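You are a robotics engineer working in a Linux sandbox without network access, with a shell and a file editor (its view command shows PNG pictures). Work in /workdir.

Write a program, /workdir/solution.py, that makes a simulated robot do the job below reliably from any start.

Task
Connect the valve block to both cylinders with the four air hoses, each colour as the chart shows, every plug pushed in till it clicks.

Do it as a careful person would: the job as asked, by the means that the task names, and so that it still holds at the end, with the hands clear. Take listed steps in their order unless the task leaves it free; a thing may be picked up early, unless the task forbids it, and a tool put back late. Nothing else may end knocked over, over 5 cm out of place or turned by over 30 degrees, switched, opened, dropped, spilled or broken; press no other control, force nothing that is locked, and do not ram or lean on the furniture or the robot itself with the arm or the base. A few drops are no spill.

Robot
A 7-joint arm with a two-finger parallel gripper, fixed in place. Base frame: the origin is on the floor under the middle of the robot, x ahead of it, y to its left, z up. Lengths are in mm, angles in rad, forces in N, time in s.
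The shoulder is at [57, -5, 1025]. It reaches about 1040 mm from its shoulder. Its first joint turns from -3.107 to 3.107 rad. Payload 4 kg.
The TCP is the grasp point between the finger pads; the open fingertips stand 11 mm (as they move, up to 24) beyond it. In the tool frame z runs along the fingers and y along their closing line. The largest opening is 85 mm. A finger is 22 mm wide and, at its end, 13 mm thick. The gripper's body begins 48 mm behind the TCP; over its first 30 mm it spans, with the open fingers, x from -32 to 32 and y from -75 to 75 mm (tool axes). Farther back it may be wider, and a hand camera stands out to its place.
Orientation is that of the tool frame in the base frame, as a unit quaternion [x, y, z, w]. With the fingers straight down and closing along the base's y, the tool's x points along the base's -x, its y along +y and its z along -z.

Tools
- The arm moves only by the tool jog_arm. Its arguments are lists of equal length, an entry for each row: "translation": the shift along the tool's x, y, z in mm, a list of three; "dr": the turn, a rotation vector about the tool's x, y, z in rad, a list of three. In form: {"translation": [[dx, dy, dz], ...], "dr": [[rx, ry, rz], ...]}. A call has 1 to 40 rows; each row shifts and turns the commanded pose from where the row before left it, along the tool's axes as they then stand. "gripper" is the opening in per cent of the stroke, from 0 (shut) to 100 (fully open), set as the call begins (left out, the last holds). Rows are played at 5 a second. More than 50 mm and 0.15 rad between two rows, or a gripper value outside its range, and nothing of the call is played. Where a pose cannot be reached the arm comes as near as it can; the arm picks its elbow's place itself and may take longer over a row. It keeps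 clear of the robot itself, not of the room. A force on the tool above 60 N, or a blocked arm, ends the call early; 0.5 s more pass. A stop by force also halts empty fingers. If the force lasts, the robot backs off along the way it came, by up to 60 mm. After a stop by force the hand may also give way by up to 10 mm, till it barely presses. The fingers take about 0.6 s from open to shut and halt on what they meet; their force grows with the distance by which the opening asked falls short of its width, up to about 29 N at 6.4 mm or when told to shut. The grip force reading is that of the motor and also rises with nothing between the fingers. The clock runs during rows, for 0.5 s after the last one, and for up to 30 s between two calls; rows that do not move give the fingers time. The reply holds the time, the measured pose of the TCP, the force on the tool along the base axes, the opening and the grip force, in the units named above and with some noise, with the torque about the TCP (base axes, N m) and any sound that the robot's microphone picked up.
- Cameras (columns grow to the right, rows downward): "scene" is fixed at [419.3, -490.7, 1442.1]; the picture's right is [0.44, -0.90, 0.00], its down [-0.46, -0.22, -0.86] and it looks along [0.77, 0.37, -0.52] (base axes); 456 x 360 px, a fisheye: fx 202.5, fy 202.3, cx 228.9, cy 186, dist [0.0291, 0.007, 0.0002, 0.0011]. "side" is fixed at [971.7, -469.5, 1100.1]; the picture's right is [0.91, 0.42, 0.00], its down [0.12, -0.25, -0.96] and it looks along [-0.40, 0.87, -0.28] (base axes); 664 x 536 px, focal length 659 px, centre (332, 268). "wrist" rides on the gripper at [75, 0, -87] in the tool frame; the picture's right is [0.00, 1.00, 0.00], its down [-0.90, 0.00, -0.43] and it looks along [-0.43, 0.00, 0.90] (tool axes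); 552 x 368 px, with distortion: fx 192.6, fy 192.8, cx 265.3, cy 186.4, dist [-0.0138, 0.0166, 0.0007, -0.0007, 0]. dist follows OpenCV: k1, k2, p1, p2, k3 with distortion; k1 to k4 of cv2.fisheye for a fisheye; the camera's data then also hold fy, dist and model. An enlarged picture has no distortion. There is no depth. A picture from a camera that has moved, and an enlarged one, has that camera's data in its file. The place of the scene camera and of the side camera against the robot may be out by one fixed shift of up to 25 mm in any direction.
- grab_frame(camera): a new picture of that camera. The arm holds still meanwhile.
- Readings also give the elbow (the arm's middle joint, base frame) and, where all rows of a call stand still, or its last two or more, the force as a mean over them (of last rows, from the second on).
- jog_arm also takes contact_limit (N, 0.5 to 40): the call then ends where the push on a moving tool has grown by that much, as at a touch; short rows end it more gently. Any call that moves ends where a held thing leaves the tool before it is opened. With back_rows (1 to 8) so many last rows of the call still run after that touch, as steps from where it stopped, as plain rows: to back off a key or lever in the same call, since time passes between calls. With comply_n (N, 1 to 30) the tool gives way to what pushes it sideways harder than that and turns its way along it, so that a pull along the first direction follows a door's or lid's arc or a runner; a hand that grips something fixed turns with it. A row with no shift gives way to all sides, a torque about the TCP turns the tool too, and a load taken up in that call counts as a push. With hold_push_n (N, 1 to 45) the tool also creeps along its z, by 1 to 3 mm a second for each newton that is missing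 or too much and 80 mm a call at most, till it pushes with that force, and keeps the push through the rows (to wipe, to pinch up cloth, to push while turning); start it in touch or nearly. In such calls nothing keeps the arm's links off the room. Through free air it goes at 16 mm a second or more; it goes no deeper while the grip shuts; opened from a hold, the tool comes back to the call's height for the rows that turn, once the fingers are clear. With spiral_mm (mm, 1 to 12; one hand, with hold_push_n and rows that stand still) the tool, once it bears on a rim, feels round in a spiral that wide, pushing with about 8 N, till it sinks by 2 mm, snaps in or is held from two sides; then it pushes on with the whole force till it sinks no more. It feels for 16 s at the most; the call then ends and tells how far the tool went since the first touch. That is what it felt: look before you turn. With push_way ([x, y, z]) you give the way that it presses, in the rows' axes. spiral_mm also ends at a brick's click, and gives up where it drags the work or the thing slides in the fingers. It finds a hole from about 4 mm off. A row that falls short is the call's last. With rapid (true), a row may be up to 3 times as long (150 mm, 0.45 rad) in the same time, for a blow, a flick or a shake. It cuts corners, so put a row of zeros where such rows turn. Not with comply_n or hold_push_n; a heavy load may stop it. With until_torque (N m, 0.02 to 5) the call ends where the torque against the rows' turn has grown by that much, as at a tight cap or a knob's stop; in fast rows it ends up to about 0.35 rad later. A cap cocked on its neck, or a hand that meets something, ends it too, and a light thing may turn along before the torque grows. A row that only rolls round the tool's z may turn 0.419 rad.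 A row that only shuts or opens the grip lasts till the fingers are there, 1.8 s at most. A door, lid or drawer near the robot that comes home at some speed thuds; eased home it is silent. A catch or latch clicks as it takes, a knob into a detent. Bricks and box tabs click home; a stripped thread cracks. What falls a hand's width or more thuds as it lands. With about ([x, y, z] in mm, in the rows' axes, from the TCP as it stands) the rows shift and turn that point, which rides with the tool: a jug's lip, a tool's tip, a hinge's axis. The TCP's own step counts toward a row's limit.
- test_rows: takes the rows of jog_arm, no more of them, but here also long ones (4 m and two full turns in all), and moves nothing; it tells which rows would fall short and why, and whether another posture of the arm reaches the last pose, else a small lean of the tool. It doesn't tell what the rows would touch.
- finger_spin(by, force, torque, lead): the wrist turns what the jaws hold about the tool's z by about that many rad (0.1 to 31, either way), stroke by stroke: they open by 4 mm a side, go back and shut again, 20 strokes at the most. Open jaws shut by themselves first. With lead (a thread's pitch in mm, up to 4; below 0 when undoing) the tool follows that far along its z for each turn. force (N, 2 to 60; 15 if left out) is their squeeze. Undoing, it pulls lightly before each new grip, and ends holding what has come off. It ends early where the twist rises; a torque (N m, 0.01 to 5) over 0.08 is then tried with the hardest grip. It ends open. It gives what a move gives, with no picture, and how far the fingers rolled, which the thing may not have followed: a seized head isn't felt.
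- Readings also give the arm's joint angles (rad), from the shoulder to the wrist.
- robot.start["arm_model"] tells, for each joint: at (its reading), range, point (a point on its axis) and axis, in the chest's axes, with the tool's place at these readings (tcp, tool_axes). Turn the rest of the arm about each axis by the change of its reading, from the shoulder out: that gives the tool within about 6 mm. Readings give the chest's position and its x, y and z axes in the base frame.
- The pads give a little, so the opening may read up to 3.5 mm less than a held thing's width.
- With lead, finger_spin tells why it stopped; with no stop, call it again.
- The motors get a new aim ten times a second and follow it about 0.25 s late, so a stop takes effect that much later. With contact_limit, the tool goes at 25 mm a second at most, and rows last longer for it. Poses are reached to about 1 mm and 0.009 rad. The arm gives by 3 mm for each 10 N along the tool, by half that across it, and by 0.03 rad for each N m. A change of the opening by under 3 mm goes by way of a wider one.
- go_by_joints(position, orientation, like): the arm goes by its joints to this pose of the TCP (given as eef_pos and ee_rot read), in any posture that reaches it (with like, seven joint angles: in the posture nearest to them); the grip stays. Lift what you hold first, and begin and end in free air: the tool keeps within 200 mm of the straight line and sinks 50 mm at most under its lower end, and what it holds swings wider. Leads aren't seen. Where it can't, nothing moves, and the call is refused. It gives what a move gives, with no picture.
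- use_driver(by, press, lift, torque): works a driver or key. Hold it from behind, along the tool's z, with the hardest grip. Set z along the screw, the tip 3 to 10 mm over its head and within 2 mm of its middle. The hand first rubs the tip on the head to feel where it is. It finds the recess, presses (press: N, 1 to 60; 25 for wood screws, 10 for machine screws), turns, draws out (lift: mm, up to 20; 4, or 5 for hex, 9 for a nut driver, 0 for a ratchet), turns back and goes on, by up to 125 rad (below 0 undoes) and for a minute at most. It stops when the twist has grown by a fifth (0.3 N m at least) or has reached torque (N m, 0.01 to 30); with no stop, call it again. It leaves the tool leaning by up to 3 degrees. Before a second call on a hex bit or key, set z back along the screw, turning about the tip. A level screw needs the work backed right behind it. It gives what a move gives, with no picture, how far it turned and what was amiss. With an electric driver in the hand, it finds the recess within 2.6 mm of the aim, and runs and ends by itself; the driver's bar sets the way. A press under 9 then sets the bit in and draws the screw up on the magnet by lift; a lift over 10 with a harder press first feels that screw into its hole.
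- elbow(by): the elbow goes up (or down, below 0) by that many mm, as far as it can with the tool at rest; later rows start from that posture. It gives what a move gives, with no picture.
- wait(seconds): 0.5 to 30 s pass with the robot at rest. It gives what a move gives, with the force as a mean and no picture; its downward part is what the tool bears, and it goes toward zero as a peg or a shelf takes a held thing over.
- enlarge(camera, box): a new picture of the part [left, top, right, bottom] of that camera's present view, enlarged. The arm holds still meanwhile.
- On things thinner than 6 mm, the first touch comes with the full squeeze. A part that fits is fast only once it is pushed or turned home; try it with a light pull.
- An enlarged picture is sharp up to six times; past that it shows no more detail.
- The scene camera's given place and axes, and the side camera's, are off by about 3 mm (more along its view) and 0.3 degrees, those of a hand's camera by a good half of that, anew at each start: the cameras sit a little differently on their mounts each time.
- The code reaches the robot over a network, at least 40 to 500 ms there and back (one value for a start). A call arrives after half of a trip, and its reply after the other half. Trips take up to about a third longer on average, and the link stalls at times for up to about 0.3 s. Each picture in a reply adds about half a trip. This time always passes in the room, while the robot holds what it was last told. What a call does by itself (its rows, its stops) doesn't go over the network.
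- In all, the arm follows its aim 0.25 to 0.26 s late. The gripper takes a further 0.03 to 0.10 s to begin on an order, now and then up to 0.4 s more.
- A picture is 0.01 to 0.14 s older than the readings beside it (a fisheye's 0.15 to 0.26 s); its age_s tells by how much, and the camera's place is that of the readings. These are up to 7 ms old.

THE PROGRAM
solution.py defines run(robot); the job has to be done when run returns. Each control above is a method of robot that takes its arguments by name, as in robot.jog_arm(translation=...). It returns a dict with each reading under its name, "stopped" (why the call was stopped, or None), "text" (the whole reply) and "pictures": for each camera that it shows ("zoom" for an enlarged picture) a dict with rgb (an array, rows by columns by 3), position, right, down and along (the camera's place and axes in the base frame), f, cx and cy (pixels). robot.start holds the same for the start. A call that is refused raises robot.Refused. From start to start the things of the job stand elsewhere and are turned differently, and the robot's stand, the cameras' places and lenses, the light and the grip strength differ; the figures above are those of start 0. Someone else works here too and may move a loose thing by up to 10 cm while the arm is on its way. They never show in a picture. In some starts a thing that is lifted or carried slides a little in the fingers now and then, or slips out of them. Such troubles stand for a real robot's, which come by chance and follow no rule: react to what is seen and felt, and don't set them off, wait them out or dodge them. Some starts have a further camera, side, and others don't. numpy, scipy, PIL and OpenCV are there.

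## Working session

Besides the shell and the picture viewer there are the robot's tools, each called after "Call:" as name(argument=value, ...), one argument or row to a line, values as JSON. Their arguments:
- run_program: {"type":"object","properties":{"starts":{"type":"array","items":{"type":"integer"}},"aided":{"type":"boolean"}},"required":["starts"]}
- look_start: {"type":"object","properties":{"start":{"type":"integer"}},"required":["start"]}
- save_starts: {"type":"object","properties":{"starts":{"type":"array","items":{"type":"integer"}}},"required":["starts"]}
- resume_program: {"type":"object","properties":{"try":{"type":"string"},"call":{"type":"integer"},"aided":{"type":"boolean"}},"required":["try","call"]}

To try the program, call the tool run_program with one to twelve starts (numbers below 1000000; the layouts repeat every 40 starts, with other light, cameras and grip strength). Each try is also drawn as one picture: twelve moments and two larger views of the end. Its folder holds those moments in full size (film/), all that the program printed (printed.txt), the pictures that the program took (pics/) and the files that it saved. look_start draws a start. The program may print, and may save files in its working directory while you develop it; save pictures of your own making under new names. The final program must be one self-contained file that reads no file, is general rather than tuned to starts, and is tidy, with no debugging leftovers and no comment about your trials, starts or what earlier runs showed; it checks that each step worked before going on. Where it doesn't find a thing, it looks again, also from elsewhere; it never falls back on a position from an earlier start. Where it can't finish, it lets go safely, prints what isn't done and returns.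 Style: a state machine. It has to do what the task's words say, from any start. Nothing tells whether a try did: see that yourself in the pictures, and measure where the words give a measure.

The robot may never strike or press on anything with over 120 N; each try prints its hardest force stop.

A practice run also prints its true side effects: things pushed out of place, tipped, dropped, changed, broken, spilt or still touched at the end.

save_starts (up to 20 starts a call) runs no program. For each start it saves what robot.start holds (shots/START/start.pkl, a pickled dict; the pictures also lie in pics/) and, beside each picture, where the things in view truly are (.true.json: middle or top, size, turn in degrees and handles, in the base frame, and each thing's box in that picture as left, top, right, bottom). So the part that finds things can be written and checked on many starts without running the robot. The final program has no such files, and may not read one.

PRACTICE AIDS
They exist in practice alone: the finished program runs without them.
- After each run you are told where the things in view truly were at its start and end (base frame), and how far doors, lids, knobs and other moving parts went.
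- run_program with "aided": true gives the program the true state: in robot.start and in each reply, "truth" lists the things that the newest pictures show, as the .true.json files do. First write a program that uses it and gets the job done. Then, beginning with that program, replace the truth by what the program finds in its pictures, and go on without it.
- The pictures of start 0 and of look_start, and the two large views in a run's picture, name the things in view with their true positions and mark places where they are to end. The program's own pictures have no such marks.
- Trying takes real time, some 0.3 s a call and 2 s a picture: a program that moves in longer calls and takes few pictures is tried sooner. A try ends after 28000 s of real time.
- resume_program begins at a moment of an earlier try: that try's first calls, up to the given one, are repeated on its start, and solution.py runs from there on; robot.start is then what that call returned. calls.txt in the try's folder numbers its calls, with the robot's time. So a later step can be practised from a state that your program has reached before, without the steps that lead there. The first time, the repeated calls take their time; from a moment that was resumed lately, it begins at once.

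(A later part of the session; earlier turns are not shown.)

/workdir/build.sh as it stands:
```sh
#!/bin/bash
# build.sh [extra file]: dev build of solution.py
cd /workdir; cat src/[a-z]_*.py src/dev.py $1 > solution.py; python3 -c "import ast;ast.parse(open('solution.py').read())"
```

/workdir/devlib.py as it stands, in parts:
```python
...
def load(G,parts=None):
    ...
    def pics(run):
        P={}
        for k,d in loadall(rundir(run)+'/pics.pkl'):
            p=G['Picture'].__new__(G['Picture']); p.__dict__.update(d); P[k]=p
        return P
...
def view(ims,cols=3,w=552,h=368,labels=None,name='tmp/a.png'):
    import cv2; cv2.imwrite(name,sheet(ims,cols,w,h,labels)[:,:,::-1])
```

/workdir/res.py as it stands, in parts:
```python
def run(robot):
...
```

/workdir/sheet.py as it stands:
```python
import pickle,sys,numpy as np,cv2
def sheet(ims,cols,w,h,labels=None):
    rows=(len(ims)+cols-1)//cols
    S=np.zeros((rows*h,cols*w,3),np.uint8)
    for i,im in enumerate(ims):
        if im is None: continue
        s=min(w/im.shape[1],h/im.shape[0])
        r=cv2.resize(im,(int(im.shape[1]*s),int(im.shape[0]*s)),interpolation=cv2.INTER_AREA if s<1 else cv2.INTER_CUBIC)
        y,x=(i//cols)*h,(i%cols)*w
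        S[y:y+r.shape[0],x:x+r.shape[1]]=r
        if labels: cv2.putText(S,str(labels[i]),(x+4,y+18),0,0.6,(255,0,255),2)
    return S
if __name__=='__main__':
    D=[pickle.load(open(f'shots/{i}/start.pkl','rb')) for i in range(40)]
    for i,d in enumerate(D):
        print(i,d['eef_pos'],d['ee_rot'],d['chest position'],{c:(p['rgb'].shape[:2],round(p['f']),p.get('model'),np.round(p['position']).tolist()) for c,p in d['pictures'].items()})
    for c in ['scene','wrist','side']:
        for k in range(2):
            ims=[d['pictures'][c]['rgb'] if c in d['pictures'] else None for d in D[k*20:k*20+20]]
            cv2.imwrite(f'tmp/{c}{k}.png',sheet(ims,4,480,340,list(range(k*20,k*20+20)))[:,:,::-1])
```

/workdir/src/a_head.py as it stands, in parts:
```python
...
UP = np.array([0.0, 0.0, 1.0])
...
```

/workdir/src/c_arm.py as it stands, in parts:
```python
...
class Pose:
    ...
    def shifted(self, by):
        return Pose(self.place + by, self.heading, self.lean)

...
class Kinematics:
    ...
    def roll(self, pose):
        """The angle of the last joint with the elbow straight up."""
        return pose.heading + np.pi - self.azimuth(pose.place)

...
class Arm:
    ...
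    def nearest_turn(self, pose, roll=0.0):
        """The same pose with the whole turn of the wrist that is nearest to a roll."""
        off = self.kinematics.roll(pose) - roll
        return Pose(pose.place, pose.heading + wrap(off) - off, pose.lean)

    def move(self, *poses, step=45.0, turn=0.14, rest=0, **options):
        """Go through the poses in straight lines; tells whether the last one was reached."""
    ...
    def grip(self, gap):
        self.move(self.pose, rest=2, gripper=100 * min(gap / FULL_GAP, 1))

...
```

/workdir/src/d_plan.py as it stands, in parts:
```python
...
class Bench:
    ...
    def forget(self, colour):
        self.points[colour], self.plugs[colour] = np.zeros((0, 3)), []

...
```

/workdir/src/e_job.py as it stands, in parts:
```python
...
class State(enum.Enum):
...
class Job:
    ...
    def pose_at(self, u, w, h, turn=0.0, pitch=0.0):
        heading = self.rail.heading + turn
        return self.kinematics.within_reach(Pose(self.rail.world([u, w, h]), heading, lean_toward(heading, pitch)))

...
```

```bash
cd /workdir && cat src/c_arm.py src/dev.py ls.py pv.py mkres.py
```

```text
# ---------------------------------------------------------------- the arm

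@dataclass
class Pose:
    """A pose of the hand: fingers down, camera behind the TCP as seen along the heading.

    The heading is not wrapped, so that it tells which way the wrist has to turn.
    lean is a level rotation vector that tips the whole hand.
    """
    place: np.ndarray
    heading: float
    lean: np.ndarray = field(default_factory=lambda: np.zeros(3))

    @property
    def rotation(self):
        return Rotation.from_rotvec(self.lean) * Rotation.from_rotvec(self.heading * UP) * FINGERS_DOWN

    def shifted(self, by):
        return Pose(self.place + by, self.heading, self.lean)

    def at_height(self, z):
        return self.shifted((z - self.place[2]) * UP)

    def toward(self, other, part):
        return Pose(*(a + part * (b - a) for a, b in ((self.place, other.place), (self.heading, other.heading),
                                                      (self.lean, other.lean))))


def lean_toward(heading, angle):
    """The lean that makes the fingers point that far toward a heading."""
    return angle * np.cross(level(heading), UP)


def hand_points(gap):
    """Points on the outside of the fingers, the gripper's body and the camera, in the tool frame."""
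    half = gap / 2
    rings = [(-11, 11, half + 13, 23), (-11, 11, half + 13, 8), (-12, 12, half + 15, -10), (-18, 18, half + 32, -25),
             (-20, 20, min(half + 50, 75), -40), (-32, 32, 72, -48), (-38, 38, 72, -78), (-45, 60, 45, -100),
             (55, 93, 22, -72), (55, 97, 22, -105)]
    return np.array([[x, y, z] for x0, x1, y1, z in rings
                     for x in np.linspace(x0, x1, 2 + int((x1 - x0) / 15))
                     for y in np.linspace(-y1, y1, 2 + int(y1 / 7))])


def clearance(points, boxes):
    """The least distance of any of the points from the boxes; below zero inside."""
    outside = np.maximum(boxes[:, 0] - points[:, None], points[:, None] - boxes[:, 1])
    return float(np.min(np.linalg.norm(np.maximum(outside, 0), axis=2) + np.minimum(outside.max(2), 0)))


class Kinematics:
    """The arm's joints, to choose a posture with the elbow up and the wrist free to turn."""

    def __init__(self, start):
        model = start["arm_model"]
        chest, origin = np.array(start["chest axes"]), np.array(start["chest position"])
        self.zero, self.limit = np.array(model["at"]), np.array(model["range"])[:, 1]
        self.points, self.axes = np.array(model["point"]) @ chest + origin, unit(np.array(model["axis"]) @ chest)
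        self.tcp, self.tool = np.array(model["tcp"]) @ chest + origin, (np.array(model["tool_axes"]) @ chest).T
        self.shoulder = np.append(self.points[0, :2], self.points[1, 2])
        self.hand_length = np.linalg.norm(self.tcp - self.points[5])
        self.upper_arm, self.forearm = (np.linalg.norm(self.points[i] - self.points[i + 2]) for i in (1, 3))

    def forward(self, joints):
        turn, shift, points, axes = np.eye(3), np.zeros(3), [], []
        for point, axis, angle in zip(self.points, self.axes, joints - self.zero):
            points.append(turn @ point + shift)
            axes.append(turn @ axis)
            step = cv2.Rodrigues(axis * angle)[0]
            turn, shift = turn @ step, shift + turn @ (point - step @ point)
        return turn @ self.tcp + shift, turn @ self.tool, np.array(points), np.array(axes)

    def azimuth(self, place):
        return heading_of(place - self.shoulder)

    def roll(self, pose):
        """The angle of the last joint with the elbow straight up."""
        return pose.heading + np.pi - self.azimuth(pose.place)

    def posture(self, pose):
        joints = np.array([self.azimuth(pose.place), 0.7, 0, 1.6, 0, 0.85, self.roll(pose)])
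        goal = pose.rotation.as_matrix()
        for _ in range(60):
            tcp, tool, points, axes = self.forward(joints)
            error = np.append((pose.place - tcp) / 300, cv2.Rodrigues(goal @ tool.T)[0])
            jacobian = np.vstack([np.cross(axes, tcp - points).T / 300, axes.T])
            inverse = jacobian.T @ np.linalg.inv(jacobian @ jacobian.T + 1e-4 * np.eye(6))
            wish = -np.sign(joints) * np.maximum(np.abs(joints) - self.limit + 0.5, 0) * [1, 1, 1, 0, 1, 1, 1]
            wish[2] -= 0.15 * joints[2]
            step = inverse @ (error - jacobian @ wish) + wish
            joints += step * min(1, 0.4 / max(np.abs(step).max(), 1e-9))
        return joints

    def wrist(self, pose):
        return pose.place - self.hand_length * pose.rotation.apply(UP) - self.shoulder

    def stretch(self, pose):
        """How far the wrist would be beyond its reach."""
        return np.linalg.norm(self.wrist(pose)) - self.upper_arm - self.forearm + REACH_MARGIN

    def bend(self, pose):
        """The angle between the forearm and the hand, with the elbow up."""
        wrist = self.wrist(pose)
        distance = np.linalg.norm(wrist)
        cosine = (self.forearm ** 2 + distance ** 2 - self.upper_arm ** 2) / (2 * self.forearm * distance)
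        slope = np.arcsin(wrist[2] / distance) - np.arccos(np.clip(cosine, -1, 1))
        return np.arccos((np.cos(slope) * level(heading_of(wrist)) + np.sin(slope) * UP) @ pose.rotation.apply(UP))

    def within_reach(self, pose):
        """The pose, leaned outward as far as is needed to reach it."""
        for angle in np.arange(0, 0.7, 0.02):
            leaned = Pose(pose.place, pose.heading, pose.lean + lean_toward(self.azimuth(pose.place), angle))
            if self.stretch(leaned) <= 0 and self.bend(leaned) < self.limit[5] - BEND_MARGIN:
                break
        return leaned


class Arm:
    """Moves the hand through poses, keeps track of the commanded one and takes pictures."""

    def __init__(self, robot):
        self.robot, self.reply = robot, robot.start
        self.kinematics = Kinematics(robot.start)
        self.adopt_reading()
        self.wide = Picture(robot.start["pictures"]["wrist"])
        self.camera_place, self.camera_axes = (self.wide.origin - self.tcp) @ self.tool, self.tool.T @ self.wide.axes
        self.correction = np.zeros(6)

    @property
    def tcp(self):
        return np.array(self.reply["eef_pos"])

    @property
    def tool(self):
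        return Rotation.from_quat(self.reply["ee_rot"]).as_matrix()

    @property
    def gap(self):
        return self.reply["finger_gap"]

    @property
    def force(self):
        return np.array(self.reply.get("mean force", self.reply["force"]))

    def adopt_reading(self):
        """Take the measured pose as the commanded one, with the heading that the wrist stands at."""
        turn = Rotation.from_quat(self.reply["ee_rot"]) * FINGERS_DOWN.inv()
        z = turn.apply(UP)
        lean = np.cross(UP, z) / np.sinc(np.arccos(np.clip(z[2], -1, 1)) / np.pi)
        heading = (Rotation.from_rotvec(lean).inv() * turn).as_rotvec()[2]
        near = self.reply["joint angles"][6] - np.pi + self.kinematics.azimuth(self.tcp)
        self.pose = Pose(self.tcp, near + wrap(heading - near), lean)

    def nearest_turn(self, pose, roll=0.0):
        """The same pose with the whole turn of the wrist that is nearest to a roll."""
        off = self.kinematics.roll(pose) - roll
        return Pose(pose.place, pose.heading + wrap(off) - off, pose.lean)

    def move(self, *poses, step=45.0, turn=0.14, rest=0, **options):
        """Go through the poses in straight lines; tells whether the last one was reached."""
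        path = [self.pose]
        for pose in poses:
            last = path[-1]
            angle = abs(pose.heading - last.heading) + np.linalg.norm(pose.lean - last.lean)
            count = int(np.ceil(max(np.linalg.norm(pose.place - last.place) / step, angle / turn, 1)))
            path += [last.toward(pose, (i + 1) / count) for i in range(count)]
        path += [path[-1]] * rest
        for first in range(0, len(path) - 1, 40):
            part = path[first:first + 41]
            back = [pose.rotation.inv() for pose in part]
            self.reply = self.robot.jog_arm(
                translation=[r.apply(b.place - a.place).tolist() for r, a, b in zip(back, part, part[1:])],
                dr=[(a * b.inv()).as_rotvec().tolist() for a, b in zip(back, back[1:])], **options)
            self.pose = part[-1]
            trace("move", self.pose, options, self.reply)  #DEV
            if self.reply["stopped"] or "out of reach" in self.reply["text"]:
                self.adopt_reading()
                return False
            if np.linalg.norm(self.tcp - self.pose.place) > 12:
                self.adopt_reading()
        return True

    def settle(self, pose, tolerance=0.5):
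        """Go to a pose and make up for what the hand falls short of it."""
        aim = pose
        for _ in range(4):
            if not self.move(aim, rest=2):
                return False
            miss = pose.place - self.tcp
            if np.linalg.norm(miss) < tolerance:
                break
            aim = aim.shifted(miss)
        return True

    def grip(self, gap):
        self.move(self.pose, rest=2, gripper=100 * min(gap / FULL_GAP, 1))

    def jump(self, pose):
        """Go to a pose in free air, in a good posture."""
        try:
            self.reply = self.robot.go_by_joints(position=pose.place.tolist(), orientation=pose.rotation.as_quat().tolist(),
                                                 like=self.kinematics.posture(pose).tolist())
        except self.robot.Refused as why:
            trace("refused", pose, str(why))  #DEV
            return self.move(pose)
        trace("jump", pose, {}, self.reply)  #DEV
        self.adopt_reading()
        if self.reply["stopped"]:
            return False
        self.pose = Pose(pose.place, self.pose.heading + wrap(pose.heading - self.pose.heading), pose.lean)
        return True

    def look(self, name=None):
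        reply = self.robot.grab_frame(camera="wrist")
        picture = Picture(reply["pictures"]["wrist"]).corrected(self.correction)
        keep(name, picture, self, reply)  #DEV
        return picture

    def zoom(self, point, times, name=None):
        """An enlarged picture around a point."""
        view = self.wide.placed(self.tcp + self.tool @ self.camera_place, self.tool @ self.camera_axes)
        half = view.size / times / 2
        middle = np.clip(view.project(point), half, view.size - half)
        box = np.round(np.append(middle - half, middle + half)).astype(int).tolist()
        reply = self.robot.enlarge(camera="wrist", box=box)
        picture = Picture(reply["pictures"]["zoom"]).corrected(self.correction)
        keep(name, picture, self, reply)  #DEV
        return picture
import pickle as _pk, time as _tm
_KEPT={}; _LOG=open('log.txt','w') if __name__!='offline' else None
def keep(name,picture,arm,reply):
    if name and _LOG:
        k='%03d_%s'%(len(_KEPT),name); _KEPT[k]=1
        d=dict(picture.__dict__,tcp=arm.tcp,tool=arm.tool,truth=reply.get('truth'),gap=arm.gap)
        _pk.dump((k,d),open('pics.pkl','ab')); trace('pic',k)
def note(name,obj):
    if _LOG: _pk.dump((name,obj),open('notes.pkl','ab'))
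_RAIL=[None]
def _f(v,n=1):
    if isinstance(v,np.ndarray): return '['+' '.join('%.*f'%(n,x) for x in v.ravel())+']'
    if isinstance(v,(float,np.floating)): return '%.2f'%v
    if type(v).__name__=='Pose':
        r=_RAIL[0]
        return 'P(%s %.0f l%.2f)'%(_f(r.local(v.place) if r else v.place),np.degrees(v.heading-(r.heading if r else 0)),np.linalg.norm(v.lean))
    if type(v).__name__=='Plug':
        r=_RAIL[0]
        return '%s(%s h%.0f s%.0f m%.2f)'%(v.colour,_f(r.local(v.place)),np.degrees(wrap(heading_of(v.axis)-r.heading)),np.degrees(np.arcsin(v.axis[2])),v.misfit)
    if isinstance(v,(list,tuple)): return '('+' '.join(_f(x) for x in v)+')'
    return str(v)
def trace(*a):
    if a[0] in('move','jump'):
        o=a[3]; ex=[l for l in o['text'].split('\n') if l.split(':')[0] not in ('t','eef_pos','ee_rot','force','moment','finger_gap','grasp_force','joint angles','elbow','chest position','chest axes',"joints allow a turn about the tool's z of",'mean force')]
        s='  %.0f %s %s %s err%s F%s gap %.1f q3 %.1f q7 %.2f %s'%(o['t'],a[0],_f(a[1]),a[2] or '',_f(np.array(o['eef_pos'])-a[1].place),_f(np.array(o.get('mean force',o['force']))@(_RAIL[0].axes if _RAIL[0] else np.eye(3))),o['finger_gap'],o['joint angles'][2],o['joint angles'][6],' | '.join(e[:150] for e in ex))
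    else: s=' '.join(_f(x) for x in a)
    if _LOG: _LOG.write(s+'\n'); _LOG.flush()
    else: print(s)
FIT=[0]
import sys,re,glob
# compact story of runs: one line per try; only odd tries unless -a
al='-a' in sys.argv
for r in [d for a in sys.argv[1:] if a!='-a' for d in sorted(glob.glob('runs/'+a+('*' if '_' not in a else '')))]:
    tries=[];cur=None;t=0
    for l in open(r+'/log.txt'):
        l=l.rstrip()
        if l.startswith('  '):
            t=l.split()[0]
            if cur is not None:
                if 'out of reach' in l: cur.append('!REACH(%s)'%re.search(r'row \d+: (.{0,22})',l).group(1))
                elif 'left the' in l or 'slip' in l or 'lost' in l: cur.append('!LOST')
                elif 'stopped' in l and st not in('PUSH',): cur.append('!stop' if st!='GRASP' else '.touch')
                if 'thud' in l: cur.append('!thud')
            continue
        if l.startswith('== '):
            st=l.split()[1]
            if st=='CHOOSE': cur=['t'+str(t)]; tries.append(cur)
            elif st=='EXAMINE': cur.append(l.split()[2][0]+l.split()[3])
            elif st in('SHIFT','PUT_DOWN','REGRASP') : cur.append('!'+st)
            elif st in('HOIST','CARRY','INSPECT') and cur is not None: cur.append(st[0])
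            elif st=='FIND_RAIL' and t!=0: print(r,'REFIND')
        elif l.startswith('fit'): cur.append(re.findall(r'\((.*?)\)',l)[1])
        elif l.startswith('grasp'): x=l.split(); cur.append('g%.0f/%.0f c%s'%(float(x[-4]),float(x[-3]),x[-1])+(' l'+x[-5][1:-1] if x[-5]!='l0.00)' else ''))
        elif l.startswith('held'): last=l
        elif l.startswith('pull'): cur.append('ok%.1f'%float(l.split()[1]))
        elif l.startswith('MISS'): cur.append('!'+l+' '+last)
        elif l.startswith('shift'): cur.append(l[6:])
        elif l.startswith('seat'): cur.append(l.split()[1]+':'+('%.0f'%(float(l.split()[2].split('[')[1])+18) if 'None' not in l else '!None'))
        elif l.startswith('refused'): print(r,l[:200])
        if l.startswith('== PUT_DOWN'): cur.append(last)
    print('#',r[5:],'t',t,len(tries)-1,'tries')
    for c in tries:
        s=' '.join(c)
        if al or '!' in s or ('ok' not in s and ' I' not in s): print('  ',s)
import sys
from devlib import *; load(globals())
# pv.py regex cols w run...
ims=[];L=[]
for r in sys.argv[4:]:
    for k,p in pics('runs/'+r).items():
        if re.search(sys.argv[1],k): ims.append(p.rgb); L.append(r.split('start')[1]+' '+k)
w=int(sys.argv[3]); view(ims,int(sys.argv[2]),w,w*2//3,L); print(len(ims))
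import sys,pickle
from devlib import *; load(globals())
# mkres.py run 'seated dict' colour  -> res.py: continue a resumed try at CHOOSE
r='runs/'+sys.argv[1]; o,h,c,t=dict(notes(r))['rail']; n=int(sys.argv[1].split('start')[1])%40
open('res.py','w').write('''
def run(robot):
    robot.start['arm_model']=%r
    robot.start['pictures']=robot.grab_frame(camera='wrist')['pictures']
    job=Job(robot); job.rail=_RAIL[0]=Rail(%r,%r); job.arm.correction=np.array(%r); job.table=np.array(%r)
    note("rail",(job.rail.origin,job.rail.heading,job.arm.correction,job.table))
    job.bench=Bench(job.rail,job.kinematics); job.bench.seated=%s; job.colour=%r
    job.wiring={'yellow': (0, 4), 'red': (1, 2), 'green': (5, 6), 'blue': (3, 7)}
    for c in COLOURS:
        if c!=job.colour: job.tries[c]=99
    job.find_rail=lambda:State.CHOOSE
    job.run()
'''%(pickle.load(open('shots/%d/start.pkl'%n,'rb'))['arm_model'],o.tolist(),float(h),c.tolist(),t.tolist(),sys.argv[2],sys.argv[3]))
```

Call:
resume_program(
  try="015_start28",
  call=51,
)

```text
start 28: the program ran to its end; ended at 203 s after 40 calls; force stops 0; side effects: none; picture: runs/019_start28/film.png
truly, at the start (base frame, mm): red air hose middle [507.0, -339.0, 743.0]; red plug middle [426.0, -253.0, 747.0], turned -73.0 degrees; red plug middle [441.0, -300.0, 747.0], turned -73.0 degrees; blue air hose middle [585.0, 274.0, 743.0]; blue plug middle [496.0, 370.0, 747.0], turned -126.0 degrees; blue plug middle [467.0, 330.0, 747.0], turned -126.0 degrees; yellow air hose middle [514.0, 90.0, 800.0]; yellow plug middle [449.0, 175.0, 747.0], turned -114.0 degrees; yellow plug middle [428.0, 129.0, 747.0], turned -114.0 degrees; green air hose middle [625.0, -513.0, 743.0]; green plug middle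 [498.0, -481.0, 747.0], turned -93.0 degrees; green plug middle [496.0, -531.0, 747.0], turned -93.0 degrees
truly, at the end (base frame, mm): red air hose middle [507.0, -339.0, 743.0]; red plug middle [426.0, -253.0, 747.0], turned -73.0 degrees; red plug middle [441.0, -300.0, 747.0], turned -73.0 degrees; blue air hose middle [585.0, 274.0, 743.0]; blue plug middle [496.0, 370.0, 747.0], turned -126.0 degrees; blue plug middle [467.0, 330.0, 747.0], turned -126.0 degrees; yellow air hose middle [380.0, 21.0, 762.0]; yellow plug middle [489.0, -93.0, 779.0], turned -120.0 degrees; yellow plug middle [490.0, 148.0, 780.0], turned 90.0 degrees; green air hose middle [625.0, -513.0, 743.0]; green plug middle [498.0, -481.0, 747.0], turned -93.0 degrees; green plug middle [496.0, -531.0, 747.0], turned -93.0 degrees; hose chart middle [783.0, -202.0, 873.0], turned -93.0 degrees
Not done: red hose to GRIPPER SHUT, red hose to VALVE 1, green hose to VALVE 4, green hose to STAGE UP, blue hose to VALVE 2, blue hose to STAGE DOWN
[99, 99, 99, 1]
```

```bash
cd /workdir && cat runs/019_start28/log.txt | cut -c1-220; sed -n 40,60p runs/015_start28/calls.txt | cut -c1-200
```

```text
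== FIND_RAIL yellow None
== CHOOSE yellow None
  123 move P([-15.3 219.2 200.0] -0 l0.03)  err[1.4 0.1 -1.3] F[0.3 0.4 0.0] gap 25.7 q3 -0.3 q7 2.67 
  126 move P([-40.0 -0.0 280.0] -47 l0.00)  err[1.5 -0.4 1.5] F[0.4 -0.0 0.5] gap 25.7 q3 -0.1 q7 2.48 
  133 jump P([-40.0 -0.0 280.0] -180 l0.00)  err[-0.0 0.0 -0.0] F[-0.5 -0.8 0.7] gap 25.7 q3 0.0 q7 0.19 
  135 move P([-40.0 -0.0 280.0] -180 l0.00) {'gripper': 100} err[-0.0 -0.1 -0.1] F[-0.1 -0.0 0.0] gap 85.1 q3 0.0 q7 0.18 
pic 000_over
seen (yellow([-141.9 51.6 7.5] h-105 s0 m0.10) red([-53.2 -226.2 7.5] h-165 s0 m0.07) red([-67.2 -180.3 7.5] h-165 s0 m0.10))
== EXAMINE yellow 4
  139 move P([-144.5 42.0 105.0] -105 l0.00)  err[-0.3 0.2 -0.6] F[0.4 -0.1 -1.0] gap 85.1 q3 -0.2 q7 1.29 
pic 001_plug
fit yellow([-144.0 48.4 7.5] h-98 s0 m0.04) yellow([-142.2 51.4 9.9] h-104 s5 m0.09)
grasp P([-142.4 50.6 24.5] -104 l0.00) 29.00 15.00 True 0.00
== GRASP yellow 4
  142 move P([-142.4 50.6 105.0] -104 l0.00) {'gripper': np.float64(34.11764705882353)} err[0.2 0.3 -0.5] F[0.4 0.2 -0.2] gap 28.8 q3 -0.2 q7 1.28 
  143 move P([-142.4 50.6 74.5] -104 l0.00)  err[-0.4 1.5 -0.2] F[0.1 0.1 0.0] gap 28.8 q3 -0.1 q7 1.25 
  145 move P([-142.4 50.6 46.5] -104 l0.00)  err[-0.4 2.3 -0.5] F[0.4 -0.0 -1.1] gap 28.8 q3 -0.1 q7 1.22 
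  146 move P([-142.0 48.2 47.0] -104 l0.00)  err[-0.3 1.6 -0.4] F[0.2 0.1 0.2] gap 28.8 q3 -0.1 q7 1.22 
  148 move P([-142.0 48.2 32.0] -104 l0.00) {'contact_limit': 4} err[0.3 1.2 -0.8] F[-0.6 -0.2 0.4] gap 28.8 q3 -0.1 q7 1.21 
  150 move P([-142.0 48.2 25.0] -104 l0.00) {'contact_limit': 3} err[0.1 0.8 -0.6] F[0.3 0.3 0.2] gap 28.8 q3 -0.1 q7 1.21 
  151 move P([-142.0 48.2 25.0] -104 l0.00) {'gripper': 0.0} err[0.2 0.3 -0.5] F[-0.1 0.1 -0.1] gap 14.9 q3 -0.1 q7 1.21 
== CARRY yellow 4
  159 move P([-73.0 -23.0 100.0] 0 l0.00) {'contact_limit': 7} err[-0.0 0.5 0.7] F[0.1 0.2 0.4] gap 14.9 q3 -0.7 q7 2.85 
== AIM yellow 4
  161 move P([-55.4 -23.0 55.7] 0 l0.04)  err[-1.4 0.3 -1.0] F[0.1 0.1 -0.3] gap 14.9 q3 -0.6 q7 2.79 
pic 002_held
held [1.1 -1.3 16.9] [-99.2 -0.8 -12.6] 0.17
  164 move P([-56.1 -21.5 54.5] 0 l0.04)  err[-1.4 0.0 -0.8] F[0.0 0.2 -0.1] gap 14.9 q3 -0.6 q7 2.78 
pic 003_held
held [1.1 -1.3 16.6] [-99.6 -0.7 -8.7] 0.18
bore 4 0.87 0.11 0.36
  167 move P([-34.0 -21.3 55.7] 0 l0.04)  err[0.0 0.2 -0.8] F[0.7 0.3 0.4] gap 14.9 q3 -0.6 q7 2.79 
  168 move P([-34.0 -21.5 56.5] 0 l0.04)  err[-0.0 0.3 -0.3] F[-0.3 -0.1 -0.1] gap 14.9 q3 -0.6 q7 2.79 
== PUSH yellow 4
  171 move P([-21.0 -21.5 56.5] 0 l0.04) {'contact_limit': 10} err[-1.8 -0.3 -2.1] F[-4.1 -0.4 -1.4] gap 14.9 q3 -0.6 q7 2.80 
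depth 7.06
  172 move P([-16.0 -21.6 56.1] 0 l0.04) {'contact_limit': 20} err[-3.8 -0.1 -1.8] F[-6.6 1.1 -2.4] gap 14.9 q3 -0.6 q7 2.81 
  174 move P([-11.0 -21.3 55.4] 0 l0.04) {'contact_limit': 20} err[-7.0 -0.2 -0.9] F[-12.2 0.5 1.7] gap 14.9 q3 -0.6 q7 2.81 
  176 move P([-7.0 -21.3 55.9] 0 l0.04) {'contact_limit': 20} err[-7.3 -0.4 -1.2] F[-12.2 0.5 2.0] gap 14.9 q3 -0.6 q7 2.81 heard: snap
  178 move P([-19.1 -21.3 55.9] 0 l0.04)  err[4.5 -0.4 -1.2] F[6.8 -1.4 -5.7] gap 14.9 q3 -0.6 q7 2.80 
pull 15.40 15.47 6.76 True
  179 move P([-15.1 -21.3 55.9] 0 l0.04)  err[0.6 -0.3 -1.0] F[-0.2 -2.7 -2.8] gap 14.9 q3 -0.6 q7 2.80 
== LET_GO yellow 4
  181 move P([-15.1 -21.3 55.9] 0 l0.04) {'gripper': 30.470588235294116} err[0.9 0.9 -0.0] F[-0.3 -0.4 -0.6] gap 25.8 q3 -0.6 q7 2.80 
  182 move P([-15.1 -21.3 100.9] 0 l0.04)  err[1.9 -0.6 1.7] F[-0.1 0.1 -0.4] gap 25.8 q3 -0.7 q7 2.85 
== CHOOSE yellow 4
== INSPECT yellow 4
  184 move P([-15.1 -21.3 200.0] 0 l0.04)  err[-0.2 -0.4 -0.1] F[-0.5 -0.9 0.9] gap 25.8 q3 -0.9 q7 2.93 
  186 move P([-50.0 190.0 190.0] -20 l0.00)  err[2.2 0.8 -1.7] F[0.1 -0.3 -0.1] gap 25.8 q3 -0.8 q7 2.11 
  194 jump P([-50.0 190.0 190.0] -180 l0.00)  err[0.0 0.2 -0.0] F[0.3 -0.0 -0.6] gap 25.8 q3 -0.0 q7 -0.30 
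  196 move P([-50.0 190.0 190.0] -180 l0.00) {'gripper': 100} err[-0.2 0.2 -0.1] F[-0.1 0.0 0.1] gap 85.1 q3 -0.0 q7 -0.30 
pic 004_seat
seat 0 yellow([-18.8 218.0 40.5] h0 s0 m0.00)
  197 move P([-50.0 190.0 200.0] -180 l0.00)  err[-0.3 0.1 1.3] F[-0.3 -0.3 -0.3] gap 85.1 q3 -0.0 q7 -0.30 
  199 move P([-50.0 0.0 190.0] -180 l0.00) {'gripper': 100} err[-2.3 2.2 -2.4] F[-0.1 -0.7 -0.3] gap 85.1 q3 0.1 q7 0.21 
pic 005_seat
seat 4 yellow([-19.3 -23.0 40.5] h0 s0 m0.00)
== PARK yellow 4
  201 move P([-50.0 0.0 190.0] -180 l0.00) {'gripper': 100} err[-2.3 2.5 -2.3] F[0.1 -0.2 -0.0] gap 85.1 q3 0.1 q7 0.21 
  202 move P([-50.0 0.0 280.0] -180 l0.00)  err[-1.7 2.3 -0.1] F[-0.1 -0.3 -0.8] gap 85.1 q3 0.1 q7 0.20 
40 105.9 s jog_arm
41 106.2 s enlarge
42 108.8 s jog_arm
43 110.2 s jog_arm
44 111.6 s jog_arm
45 113.1 s jog_arm
46 115.7 s jog_arm
47 118.0 s jog_arm
48 120.2 s jog_arm
49 121.5 s jog_arm
50 123.1 s jog_arm
51 124.5 s jog_arm
52 126.0 s jog_arm
53 128.1 s jog_arm
54 136.0 s go_by_joints
55 137.8 s jog_arm
56 138.2 s enlarge
57 140.3 s jog_arm
58 140.6 s enlarge
59 142.8 s jog_arm
60 143.2 s enlarge
```

View /workdir/runs/019_start28/film.png

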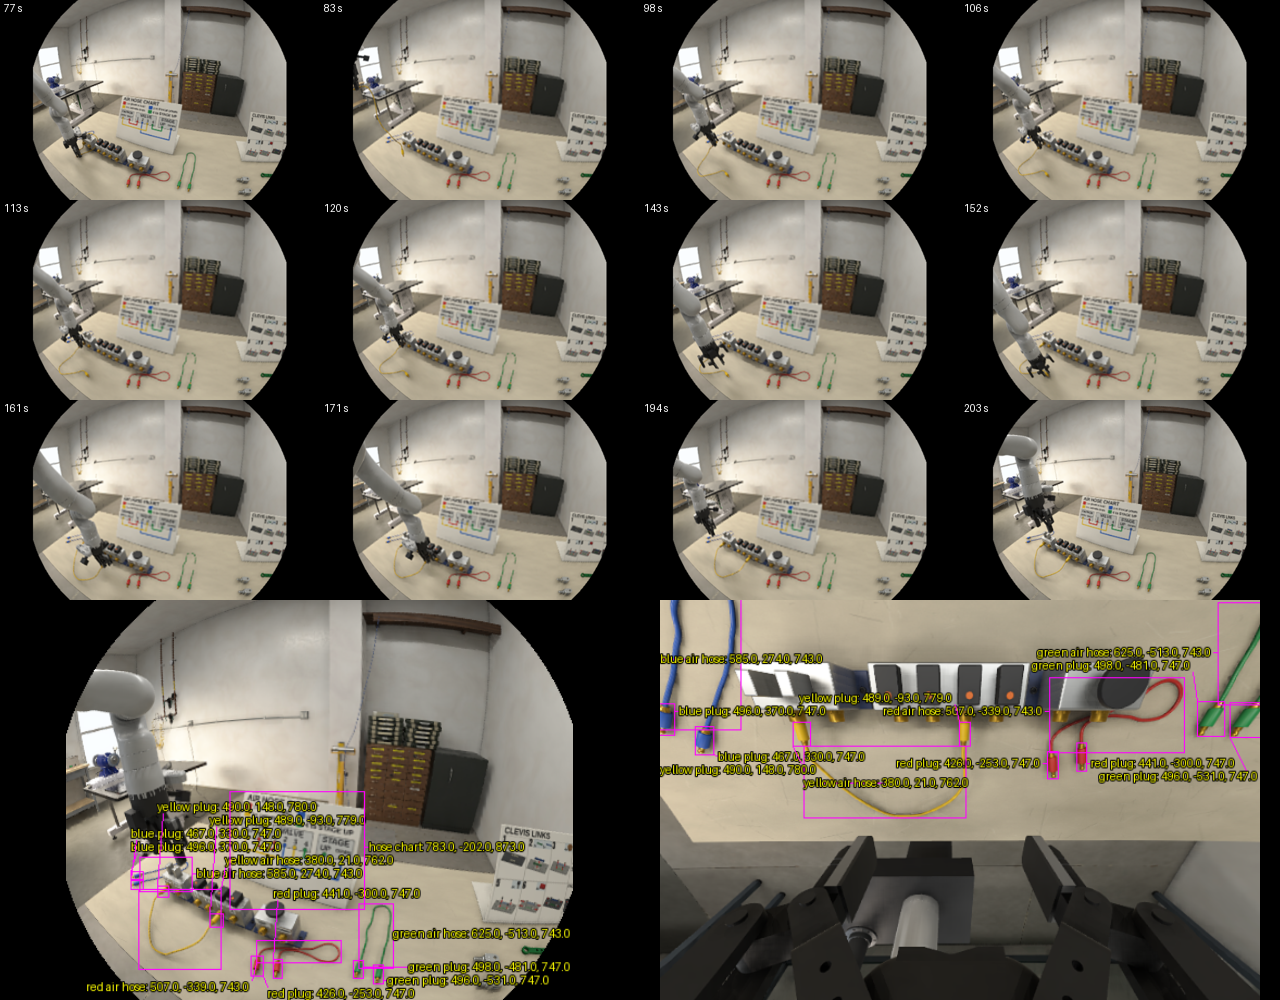

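```bash
cd /workdir && grep -n "" runs/015_start28/log.txt | sed -n 55,135p | cut -c1-230; python3 ls.py -a 015_start28
```

```text
55:way (3.85 blue blue([2.7 437.4 7.5] h150 s0 m0.18) 7) 1.90 0.20 1.00
56:== EXAMINE yellow 0
57:  67 move P([-72.6 200.6 105.0] -210 l0.00)  err[-1.1 -0.3 0.5] F[0.1 0.2 -0.9] gap 85.5 q3 -0.1 q7 -0.93 
58:pic 013_plug
59:fit yellow([-66.9 196.5 7.5] h157 s0 m0.02) yellow([-64.4 196.6 8.1] h156 s-0 m0.10)
60:grasp P([-67.3 197.9 24.5] 156 l0.00) 29.00 15.00 True 0.47
61:== GRASP yellow 0
62:  69 move P([-67.3 197.9 105.0] -204 l0.00) {'gripper': np.float64(34.11764705882353)} err[-0.2 0.8 0.7] F[1.0 -1.0 -0.3] gap 29.7 q3 -0.1 q7 -0.84 
63:  70 move P([-67.3 197.9 74.5] -204 l0.00)  err[0.2 0.5 -0.3] F[-0.2 -0.2 -0.5] gap 29.7 q3 -0.1 q7 -0.85 
64:  72 move P([-67.3 197.9 46.5] -204 l0.00)  err[0.5 1.0 1.6] F[0.3 0.0 -0.7] gap 29.7 q3 -0.1 q7 -0.86 
65:  73 move P([-67.8 196.9 44.9] -204 l0.00)  err[0.1 1.9 0.9] F[-0.2 0.3 0.0] gap 29.7 q3 -0.1 q7 -0.86 
66:  74 move P([-67.4 196.0 45.6] -204 l0.00)  err[0.2 2.1 0.3] F[-0.1 0.1 0.1] gap 29.7 q3 -0.1 q7 -0.86 
67:  76 move P([-67.4 196.0 30.6] -204 l0.00) {'contact_limit': 4} err[-1.0 0.2 0.1] F[-0.0 -0.3 -0.2] gap 29.7 q3 -0.1 q7 -0.88 
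68:  78 move P([-67.4 196.0 23.6] -204 l0.00) {'contact_limit': 3} err[-0.5 1.3 -0.4] F[-0.1 -0.4 0.0] gap 29.7 q3 -0.1 q7 -0.88 
69:  79 move P([-67.4 196.0 23.6] -204 l0.00) {'gripper': 0.0} err[-0.4 1.2 0.3] F[-0.3 -0.5 1.5] gap 14.9 q3 -0.1 q7 -0.88 
70:== HOIST yellow 0
71:  85 move P([-131.2 224.8 485.0] -204 l0.10)  err[2.0 1.8 -0.6] F[-0.6 0.6 -0.8] gap 14.9 q3 -0.2 q7 -0.90 
72:  92 move P([-47.0 -164.2 485.0] -51 l0.14)  err[-0.6 0.3 0.2] F[-0.0 -0.3 -0.6] gap 14.9 q3 0.1 q7 2.83 
73:  101 move P([-58.0 218.0 100.0] 0 l0.00)  err[0.0 1.1 -0.6] F[-0.8 -0.3 -0.1] gap 14.9 q3 -0.3 q7 2.56 
74:== AIM yellow 0
75:  103 move P([-54.9 218.0 57.0] 0 l0.00)  err[-0.5 1.1 -0.7] F[-0.2 -0.1 -0.5] gap 14.9 q3 -0.2 q7 2.55 
76:pic 014_held
77:held [2.5 -1.2 16.2] [-99.9 -0.3 -3.9] 0.17
78:  106 move P([-54.9 219.3 56.6] 0 l0.04)  err[-0.6 0.8 -0.0] F[-0.2 0.1 -0.1] gap 14.9 q3 -0.2 q7 2.57 
79:pic 015_held
80:held [2.2 -1.1 16.6] [-100.0 -0.6 -2.9] 0.17
81:bore 0 0.87 0.13 0.36
82:  109 move P([-33.2 219.4 57.3] 0 l0.03)  err[0.9 -0.3 -1.5] F[0.0 -0.3 -0.4] gap 14.9 q3 -0.2 q7 2.59 
83:  110 move P([-34.1 219.6 58.7] 0 l0.03)  err[0.4 0.4 -0.7] F[-0.2 -0.0 -0.0] gap 14.9 q3 -0.2 q7 2.59 
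84:  112 move P([-33.6 219.0 57.9] 0 l0.03)  err[0.4 -0.1 -0.2] F[-0.2 -0.1 -0.4] gap 14.9 q3 -0.2 q7 2.59 
85:  113 move P([-33.5 219.5 57.5] 0 l0.03)  err[-0.2 0.6 -0.8] F[-0.2 -0.3 -0.2] gap 14.9 q3 -0.2 q7 2.59 
86:== PUSH yellow 0
87:  116 move P([-20.0 219.5 57.5] 0 l0.03) {'contact_limit': 10} err[-3.1 -0.0 -0.0] F[-4.2 0.2 0.2] gap 14.9 q3 -0.3 q7 2.60 
88:depth 6.01
89:  118 move P([-6.0 219.5 57.5] 0 l0.03) {'contact_limit': 20} err[-8.1 -0.1 -0.4] F[-11.5 -0.2 3.5] gap 14.9 q3 -0.3 q7 2.61 heard: snap
90:  120 move P([-18.6 219.5 57.5] 0 l0.03)  err[4.1 -0.1 -0.8] F[7.1 1.9 -3.0] gap 14.9 q3 -0.3 q7 2.60 
91:pull 14.88 14.87 7.06 True
92:  122 move P([-14.6 219.5 57.5] 0 l0.03)  err[0.3 -0.1 -0.6] F[1.0 0.5 -2.4] gap 14.9 q3 -0.3 q7 2.60 
93:== LET_GO yellow 0
94:  123 move P([-14.6 219.5 57.5] 0 l0.03) {'gripper': 30.470588235294116} err[0.3 -0.1 -0.5] F[0.1 -0.0 -0.2] gap 25.3 q3 -0.3 q7 2.60 
95:  124 move P([-14.6 219.5 102.5] 0 l0.03)  err[-0.5 -0.3 1.3] F[0.4 -0.3 -0.2] gap 25.3 q3 -0.3 q7 2.64 
96:== CHOOSE yellow 0
97:  126 move P([-14.6 219.5 200.0] 0 l0.03)  err[0.6 0.2 1.1] F[-0.6 0.6 0.7] gap 25.3 q3 -0.3 q7 2.67 
98:  128 move P([-40.0 26.0 280.0] -43 l0.00)  err[1.5 -0.5 4.2] F[-0.0 -0.1 -0.7] gap 25.3 q3 -0.1 q7 2.47 
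99:  136 jump P([-40.0 26.0 280.0] -180 l0.00)  err[0.0 -0.5 -0.1] F[0.0 0.3 1.1] gap 25.3 q3 0.0 q7 0.13 
100:  138 move P([-40.0 26.0 280.0] -180 l0.00) {'gripper': 100} err[0.0 -0.4 -0.1] F[0.1 -0.0 -0.1] gap 85.1 q3 0.0 q7 0.13 
101:pic 016_over
102:seen (red([-67.5 -180.3 7.5] h-165 s0 m0.08) red([-53.2 -225.9 7.5] h-165 s0 m0.08) green([6.4 -410.4 7.5] h180 s0 m0.09) green([2.1 -460.1 7.5] h172 s0 m0.11) blue([-27.0 398.1 7.5] h142 s0 m0.14) blue([2.7 437.4 7.5] h150 s0
103:  140 move P([-40.0 -0.0 280.0] -180 l0.00) {'gripper': 100} err[0.1 1.4 0.3] F[0.1 -0.4 0.0] gap 85.1 q3 0.1 q7 0.20 
104:pic 017_over
105:seen (red([-53.4 -226.7 7.5] h-165 s0 m0.07) red([-67.7 -180.6 7.5] h-165 s0 m0.08) green([6.4 -410.4 7.5] h180 s0 m0.09) green([2.1 -460.1 7.5] h172 s0 m0.11) blue([-27.0 398.1 7.5] h142 s0 m0.14) blue([2.7 437.4 7.5] h150 s0
106:  143 move P([-110.0 -0.0 280.0] -180 l0.00) {'gripper': 100} err[-0.0 -0.0 1.1] F[-0.5 0.3 -0.1] gap 85.1 q3 0.1 q7 0.23 
107:pic 018_over
108:seen (red([-52.1 -226.5 7.5] h-165 s0 m0.05) red([-67.5 -177.9 7.5] h-158 s0 m0.06) green([6.4 -410.4 7.5] h180 s0 m0.09) green([2.1 -460.1 7.5] h172 s0 m0.11) blue([-27.0 398.1 7.5] h142 s0 m0.14) blue([2.7 437.4 7.5] h150 s0
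109:  147 move P([-40.0 330.0 280.0] -180 l0.00) {'gripper': 100} err[-0.1 0.5 2.9] F[-0.1 0.5 0.2] gap 85.1 q3 -0.2 q7 -0.65 
110:pic 019_over
111:seen (red([-52.1 -226.5 7.5] h-165 s0 m0.05) red([-67.5 -177.9 7.5] h-158 s0 m0.06) green([6.4 -410.4 7.5] h180 s0 m0.09) green([2.1 -460.1 7.5] h172 s0 m0.11) blue([-26.8 397.6 7.5] h150 s0 m0.11) blue([2.9 437.4 7.5] h142 s0
112:  149 move P([-110.0 330.0 280.0] -180 l0.00) {'gripper': 100} err[-2.2 1.1 0.4] F[-0.8 0.1 -0.4] gap 85.1 q3 -0.2 q7 -0.74 
113:pic 020_over
114:seen (red([-52.1 -226.5 7.5] h-165 s0 m0.05) red([-67.5 -177.9 7.5] h-158 s0 m0.06) green([6.4 -410.4 7.5] h180 s0 m0.09) green([2.1 -460.1 7.5] h172 s0 m0.11) blue([-27.0 396.3 7.5] h142 s0 m0.03) blue([3.1 436.1 7.5] h142 s0
115:  154 move P([-40.0 -330.0 280.0] -180 l0.00) {'gripper': 100} err[-1.1 -0.9 1.1] F[0.0 -0.7 0.3] gap 85.1 q3 0.2 q7 0.86 
116:pic 021_over
117:seen (red([-68.2 -177.7 7.5] h-158 s0 m0.09) red([-51.6 -228.1 7.5] h-165 s0 m0.10) green([2.6 -460.4 7.5] h172 s0 m0.09) green([5.9 -409.7 7.5] h180 s0 m0.13) blue([-27.0 396.3 7.5] h142 s0 m0.03) blue([3.1 436.1 7.5] h142 s0
118:  157 move P([-110.0 -330.0 280.0] -180 l0.00) {'gripper': 100} err[0.4 -0.3 0.7] F[-0.3 -0.1 0.0] gap 85.1 q3 0.2 q7 0.96 
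119:pic 022_over
120:seen (red([-65.5 -177.9 7.5] h-158 s0 m0.09) red([-51.4 -226.4 7.5] h-158 s0 m0.10) green([4.7 -410.3 7.5] h180 s0 m0.10) green([4.7 -460.4 7.5] h172 s0 m0.11) blue([-27.0 396.3 7.5] h142 s0 m0.03) blue([3.1 436.1 7.5] h142 s0
121:== CHOOSE yellow 0
122:  161 move P([-40.0 26.0 280.0] -180 l0.00) {'gripper': 100} err[1.0 1.2 -4.2] F[0.3 0.2 0.1] gap 85.1 q3 0.0 q7 0.12 
123:pic 023_over
124:seen (red([-54.3 -226.4 7.5] h-158 s0 m0.09) red([-67.1 -179.6 7.5] h-165 s0 m0.10) green([4.7 -410.3 7.5] h180 s0 m0.10) green([4.7 -460.4 7.5] h172 s0 m0.11) blue([-27.0 396.3 7.5] h142 s0 m0.03) blue([3.1 436.1 7.5] h142 s0
125:  163 move P([-40.0 -0.0 280.0] -180 l0.00) {'gripper': 100} err[0.4 -0.1 -3.1] F[-0.1 -0.4 -0.3] gap 85.1 q3 0.0 q7 0.19 
126:pic 024_over
127:seen (red([-53.2 -226.4 7.5] h-165 s0 m0.05) red([-67.3 -178.2 7.5] h-165 s0 m0.08) green([4.7 -410.3 7.5] h180 s0 m0.10) green([4.7 -460.4 7.5] h172 s0 m0.11) blue([-27.0 396.3 7.5] h142 s0 m0.03) blue([3.1 436.1 7.5] h142 s0
128:  166 move P([-110.0 -0.0 280.0] -180 l0.00) {'gripper': 100} err[-0.4 0.2 -1.1] F[-0.3 0.2 -0.1] gap 85.1 q3 0.0 q7 0.22 
129:pic 025_over
130:seen (red([-51.9 -226.5 7.5] h-158 s0 m0.06) red([-68.1 -178.6 7.5] h-158 s0 m0.07) green([4.7 -410.3 7.5] h180 s0 m0.10) green([4.7 -460.4 7.5] h172 s0 m0.11) blue([-27.0 396.3 7.5] h142 s0 m0.03) blue([3.1 436.1 7.5] h142 s0
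131:  170 move P([-40.0 330.0 280.0] -180 l0.00) {'gripper': 100} err[1.2 0.1 -1.7] F[0.3 0.8 0.4] gap 85.1 q3 -0.2 q7 -0.65 
132:pic 026_over
133:seen (red([-51.9 -226.5 7.5] h-158 s0 m0.06) red([-68.1 -178.6 7.5] h-158 s0 m0.07) green([4.7 -410.3 7.5] h180 s0 m0.10) green([4.7 -460.4 7.5] h172 s0 m0.11) blue([-27.1 397.9 7.5] h142 s0 m0.07) blue([2.5 437.3 7.5] h142 s0
134:  172 move P([-110.0 330.0 280.0] -180 l0.00) {'gripper': 100} err[-0.9 0.8 -1.2] F[-0.4 0.0 0.1] gap 85.1 q3 -0.2 q7 -0.73 
135:pic 027_over
# 015_start28 t 721 12 tries
   t57 y0 [-64.4 196.6 8.1] h156 s-0 m0.10 g29/15 c0.47 H ok14.9
   t124
   t157
   t180
   t203 r2 [-67.7 -179.5 6.3] h-163 s1 m0.10 g29/15 c0.70 !SHIFT P([-91.1 -159.9 23.4] -343 l0.00) !stop
   t236 r2 [-63.8 -216.3 6.4] h-152 s0 m0.10 g29/15 c0.70 .touch !SHIFT P([-103.9 -214.0 23.8] -332 l0.00) !stop
   t284 r2 [-86.7 -158.2 6.8] h-155 s0 m0.10 g29/15 c0.00 .touch H ok16.0
   t361 r1 [-93.0 269.2 14.1] h105 s-22 m0.14 g29/15 c0.00 C ok15.0
   t423 g5 [2.1 -460.5 6.4] h177 s1 m0.09 g29/15 c0.00 H ok15.0
   t500 g6 [-90.8 -304.3 6.8] h-52 s0 m0.09 g29/15 c0.00 C ok15.3
   t566 b7 [3.2 436.7 7.5] h143 s-0 m0.12 g29/15 c0.00 H ok14.7
   t639 b3 [-66.2 13.8 7.8] h44 s-0 m0.10 g29/15 c0.00 C ok15.4
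   t697 I 0:-1 1:-0 2:-1 3:-1 5:-1 6:-1 7:-1
```

```bash
cd /workdir && python3 - <<'E'
from devlib import *; load(globals())
a=pics('runs/015_start28'); b=pics('runs/019_start28')
view([a['016_over'].rgb,a['018_over'].rgb,b['000_over'].rgb, a['023_over'].rgb],2,640,426,['o16','o18','r0','o23'])
E
cat devlib.py; ls runs/015_start28 runs/015_start28/film
```

```text
import pickle,glob,re
from sheet import sheet
def loadall(path):
    out=[]
    with open(path,'rb') as f:
        while True:
            try: out.append(pickle.load(f))
            except EOFError: return out
def load(G,parts=None):
    n=G['__name__']; G['__name__']='offline'
    import sys,types; sys.modules.setdefault('offline',types.ModuleType('offline'))
    for f in sorted(glob.glob('src/[a-z]_*.py'))+['src/dev.py']: exec(compile(open(f).read(),f,'exec'),G)
    G['__name__']=n
    def pics(run):
        P={}
        for k,d in loadall(rundir(run)+'/pics.pkl'):
            p=G['Picture'].__new__(G['Picture']); p.__dict__.update(d); P[k]=p
        return P
    G['pics']=pics; G['np'].set_printoptions(precision=2,suppress=True,linewidth=200)
def rundir(run): return run if '/' in str(run) else sorted(glob.glob('runs/%03d_*'%int(run)))[-1]
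def notes(run): return loadall(rundir(run)+'/notes.pkl')
def view(ims,cols=3,w=552,h=368,labels=None,name='tmp/a.png'):
    import cv2; cv2.imwrite(name,sheet(ims,cols,w,h,labels)[:,:,::-1])
runs/015_start28:
calls.txt
film
film.png
log.txt
notes.pkl
pics
pics.pkl
printed.txt
solution.py

runs/015_start28/film:
00_0s.png
01_50s.png
02_74s.png
03_109s.png
04_147s.png
05_184s.png
06_231s.png
07_294s.png
08_372s.png
09_471s.png
10_582s.png
11_721s.png
```

View /workdir/tmp/a.png

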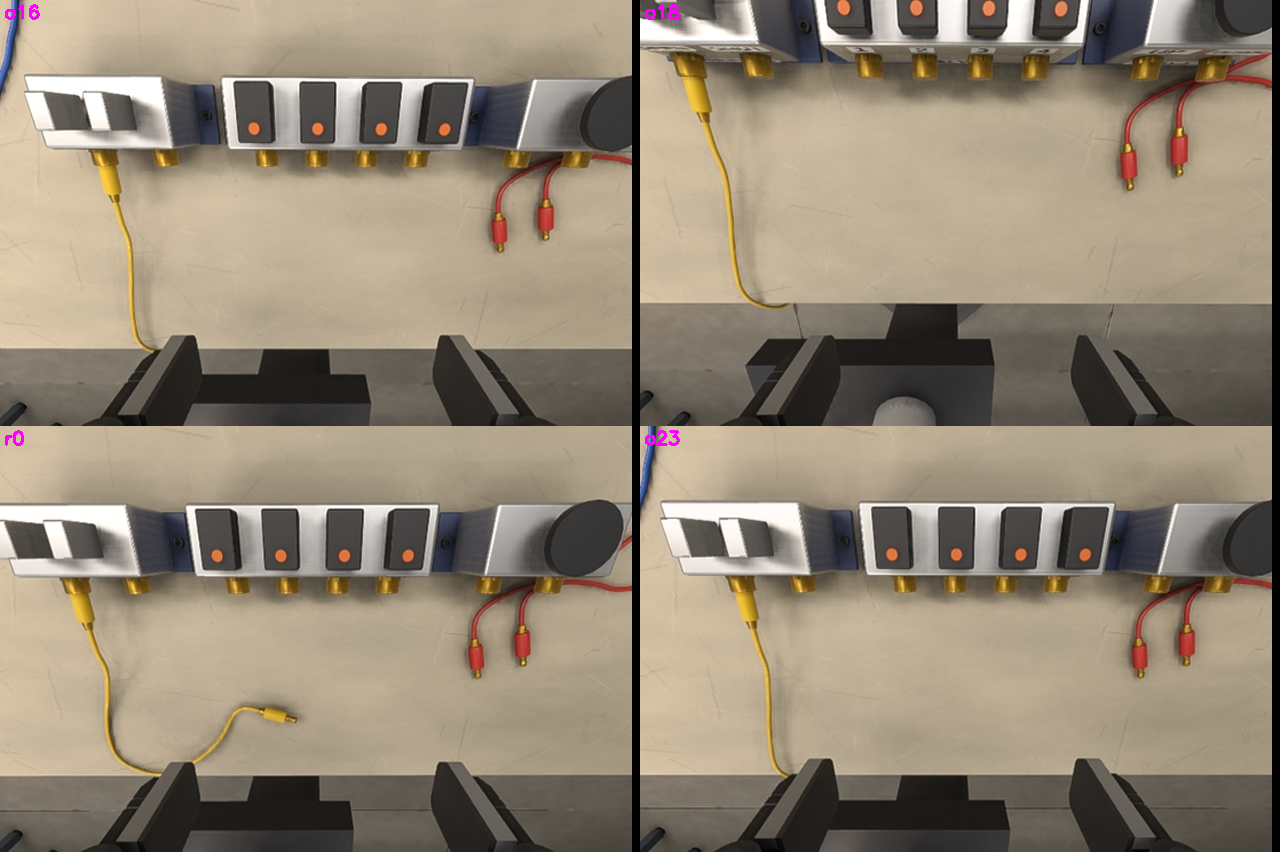

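```bash
cd /workdir && python3 - <<'E'
s=open('res.py').read()
s=s.replace("    job.run()\n","""    def once():
        del job.carry
        arm=job.arm; st=arm.pose
        p=arm.nearest_turn(job.pose_at(-275,HANGW,40,np.pi), job.kinematics.roll(st))
        arm.move(st.shifted(30*UP),p,p.shifted(-45*UP),step=15)
        arm.grip(40); arm.move(p.shifted(100*UP)); job.bench.forget(job.colour)
        return State.CHOOSE
    job.carry=once
    job.run()
HANGW=150
""")
open('res.py','w').write(s)
E
./build.sh res.py
```

```text
(no output)
```

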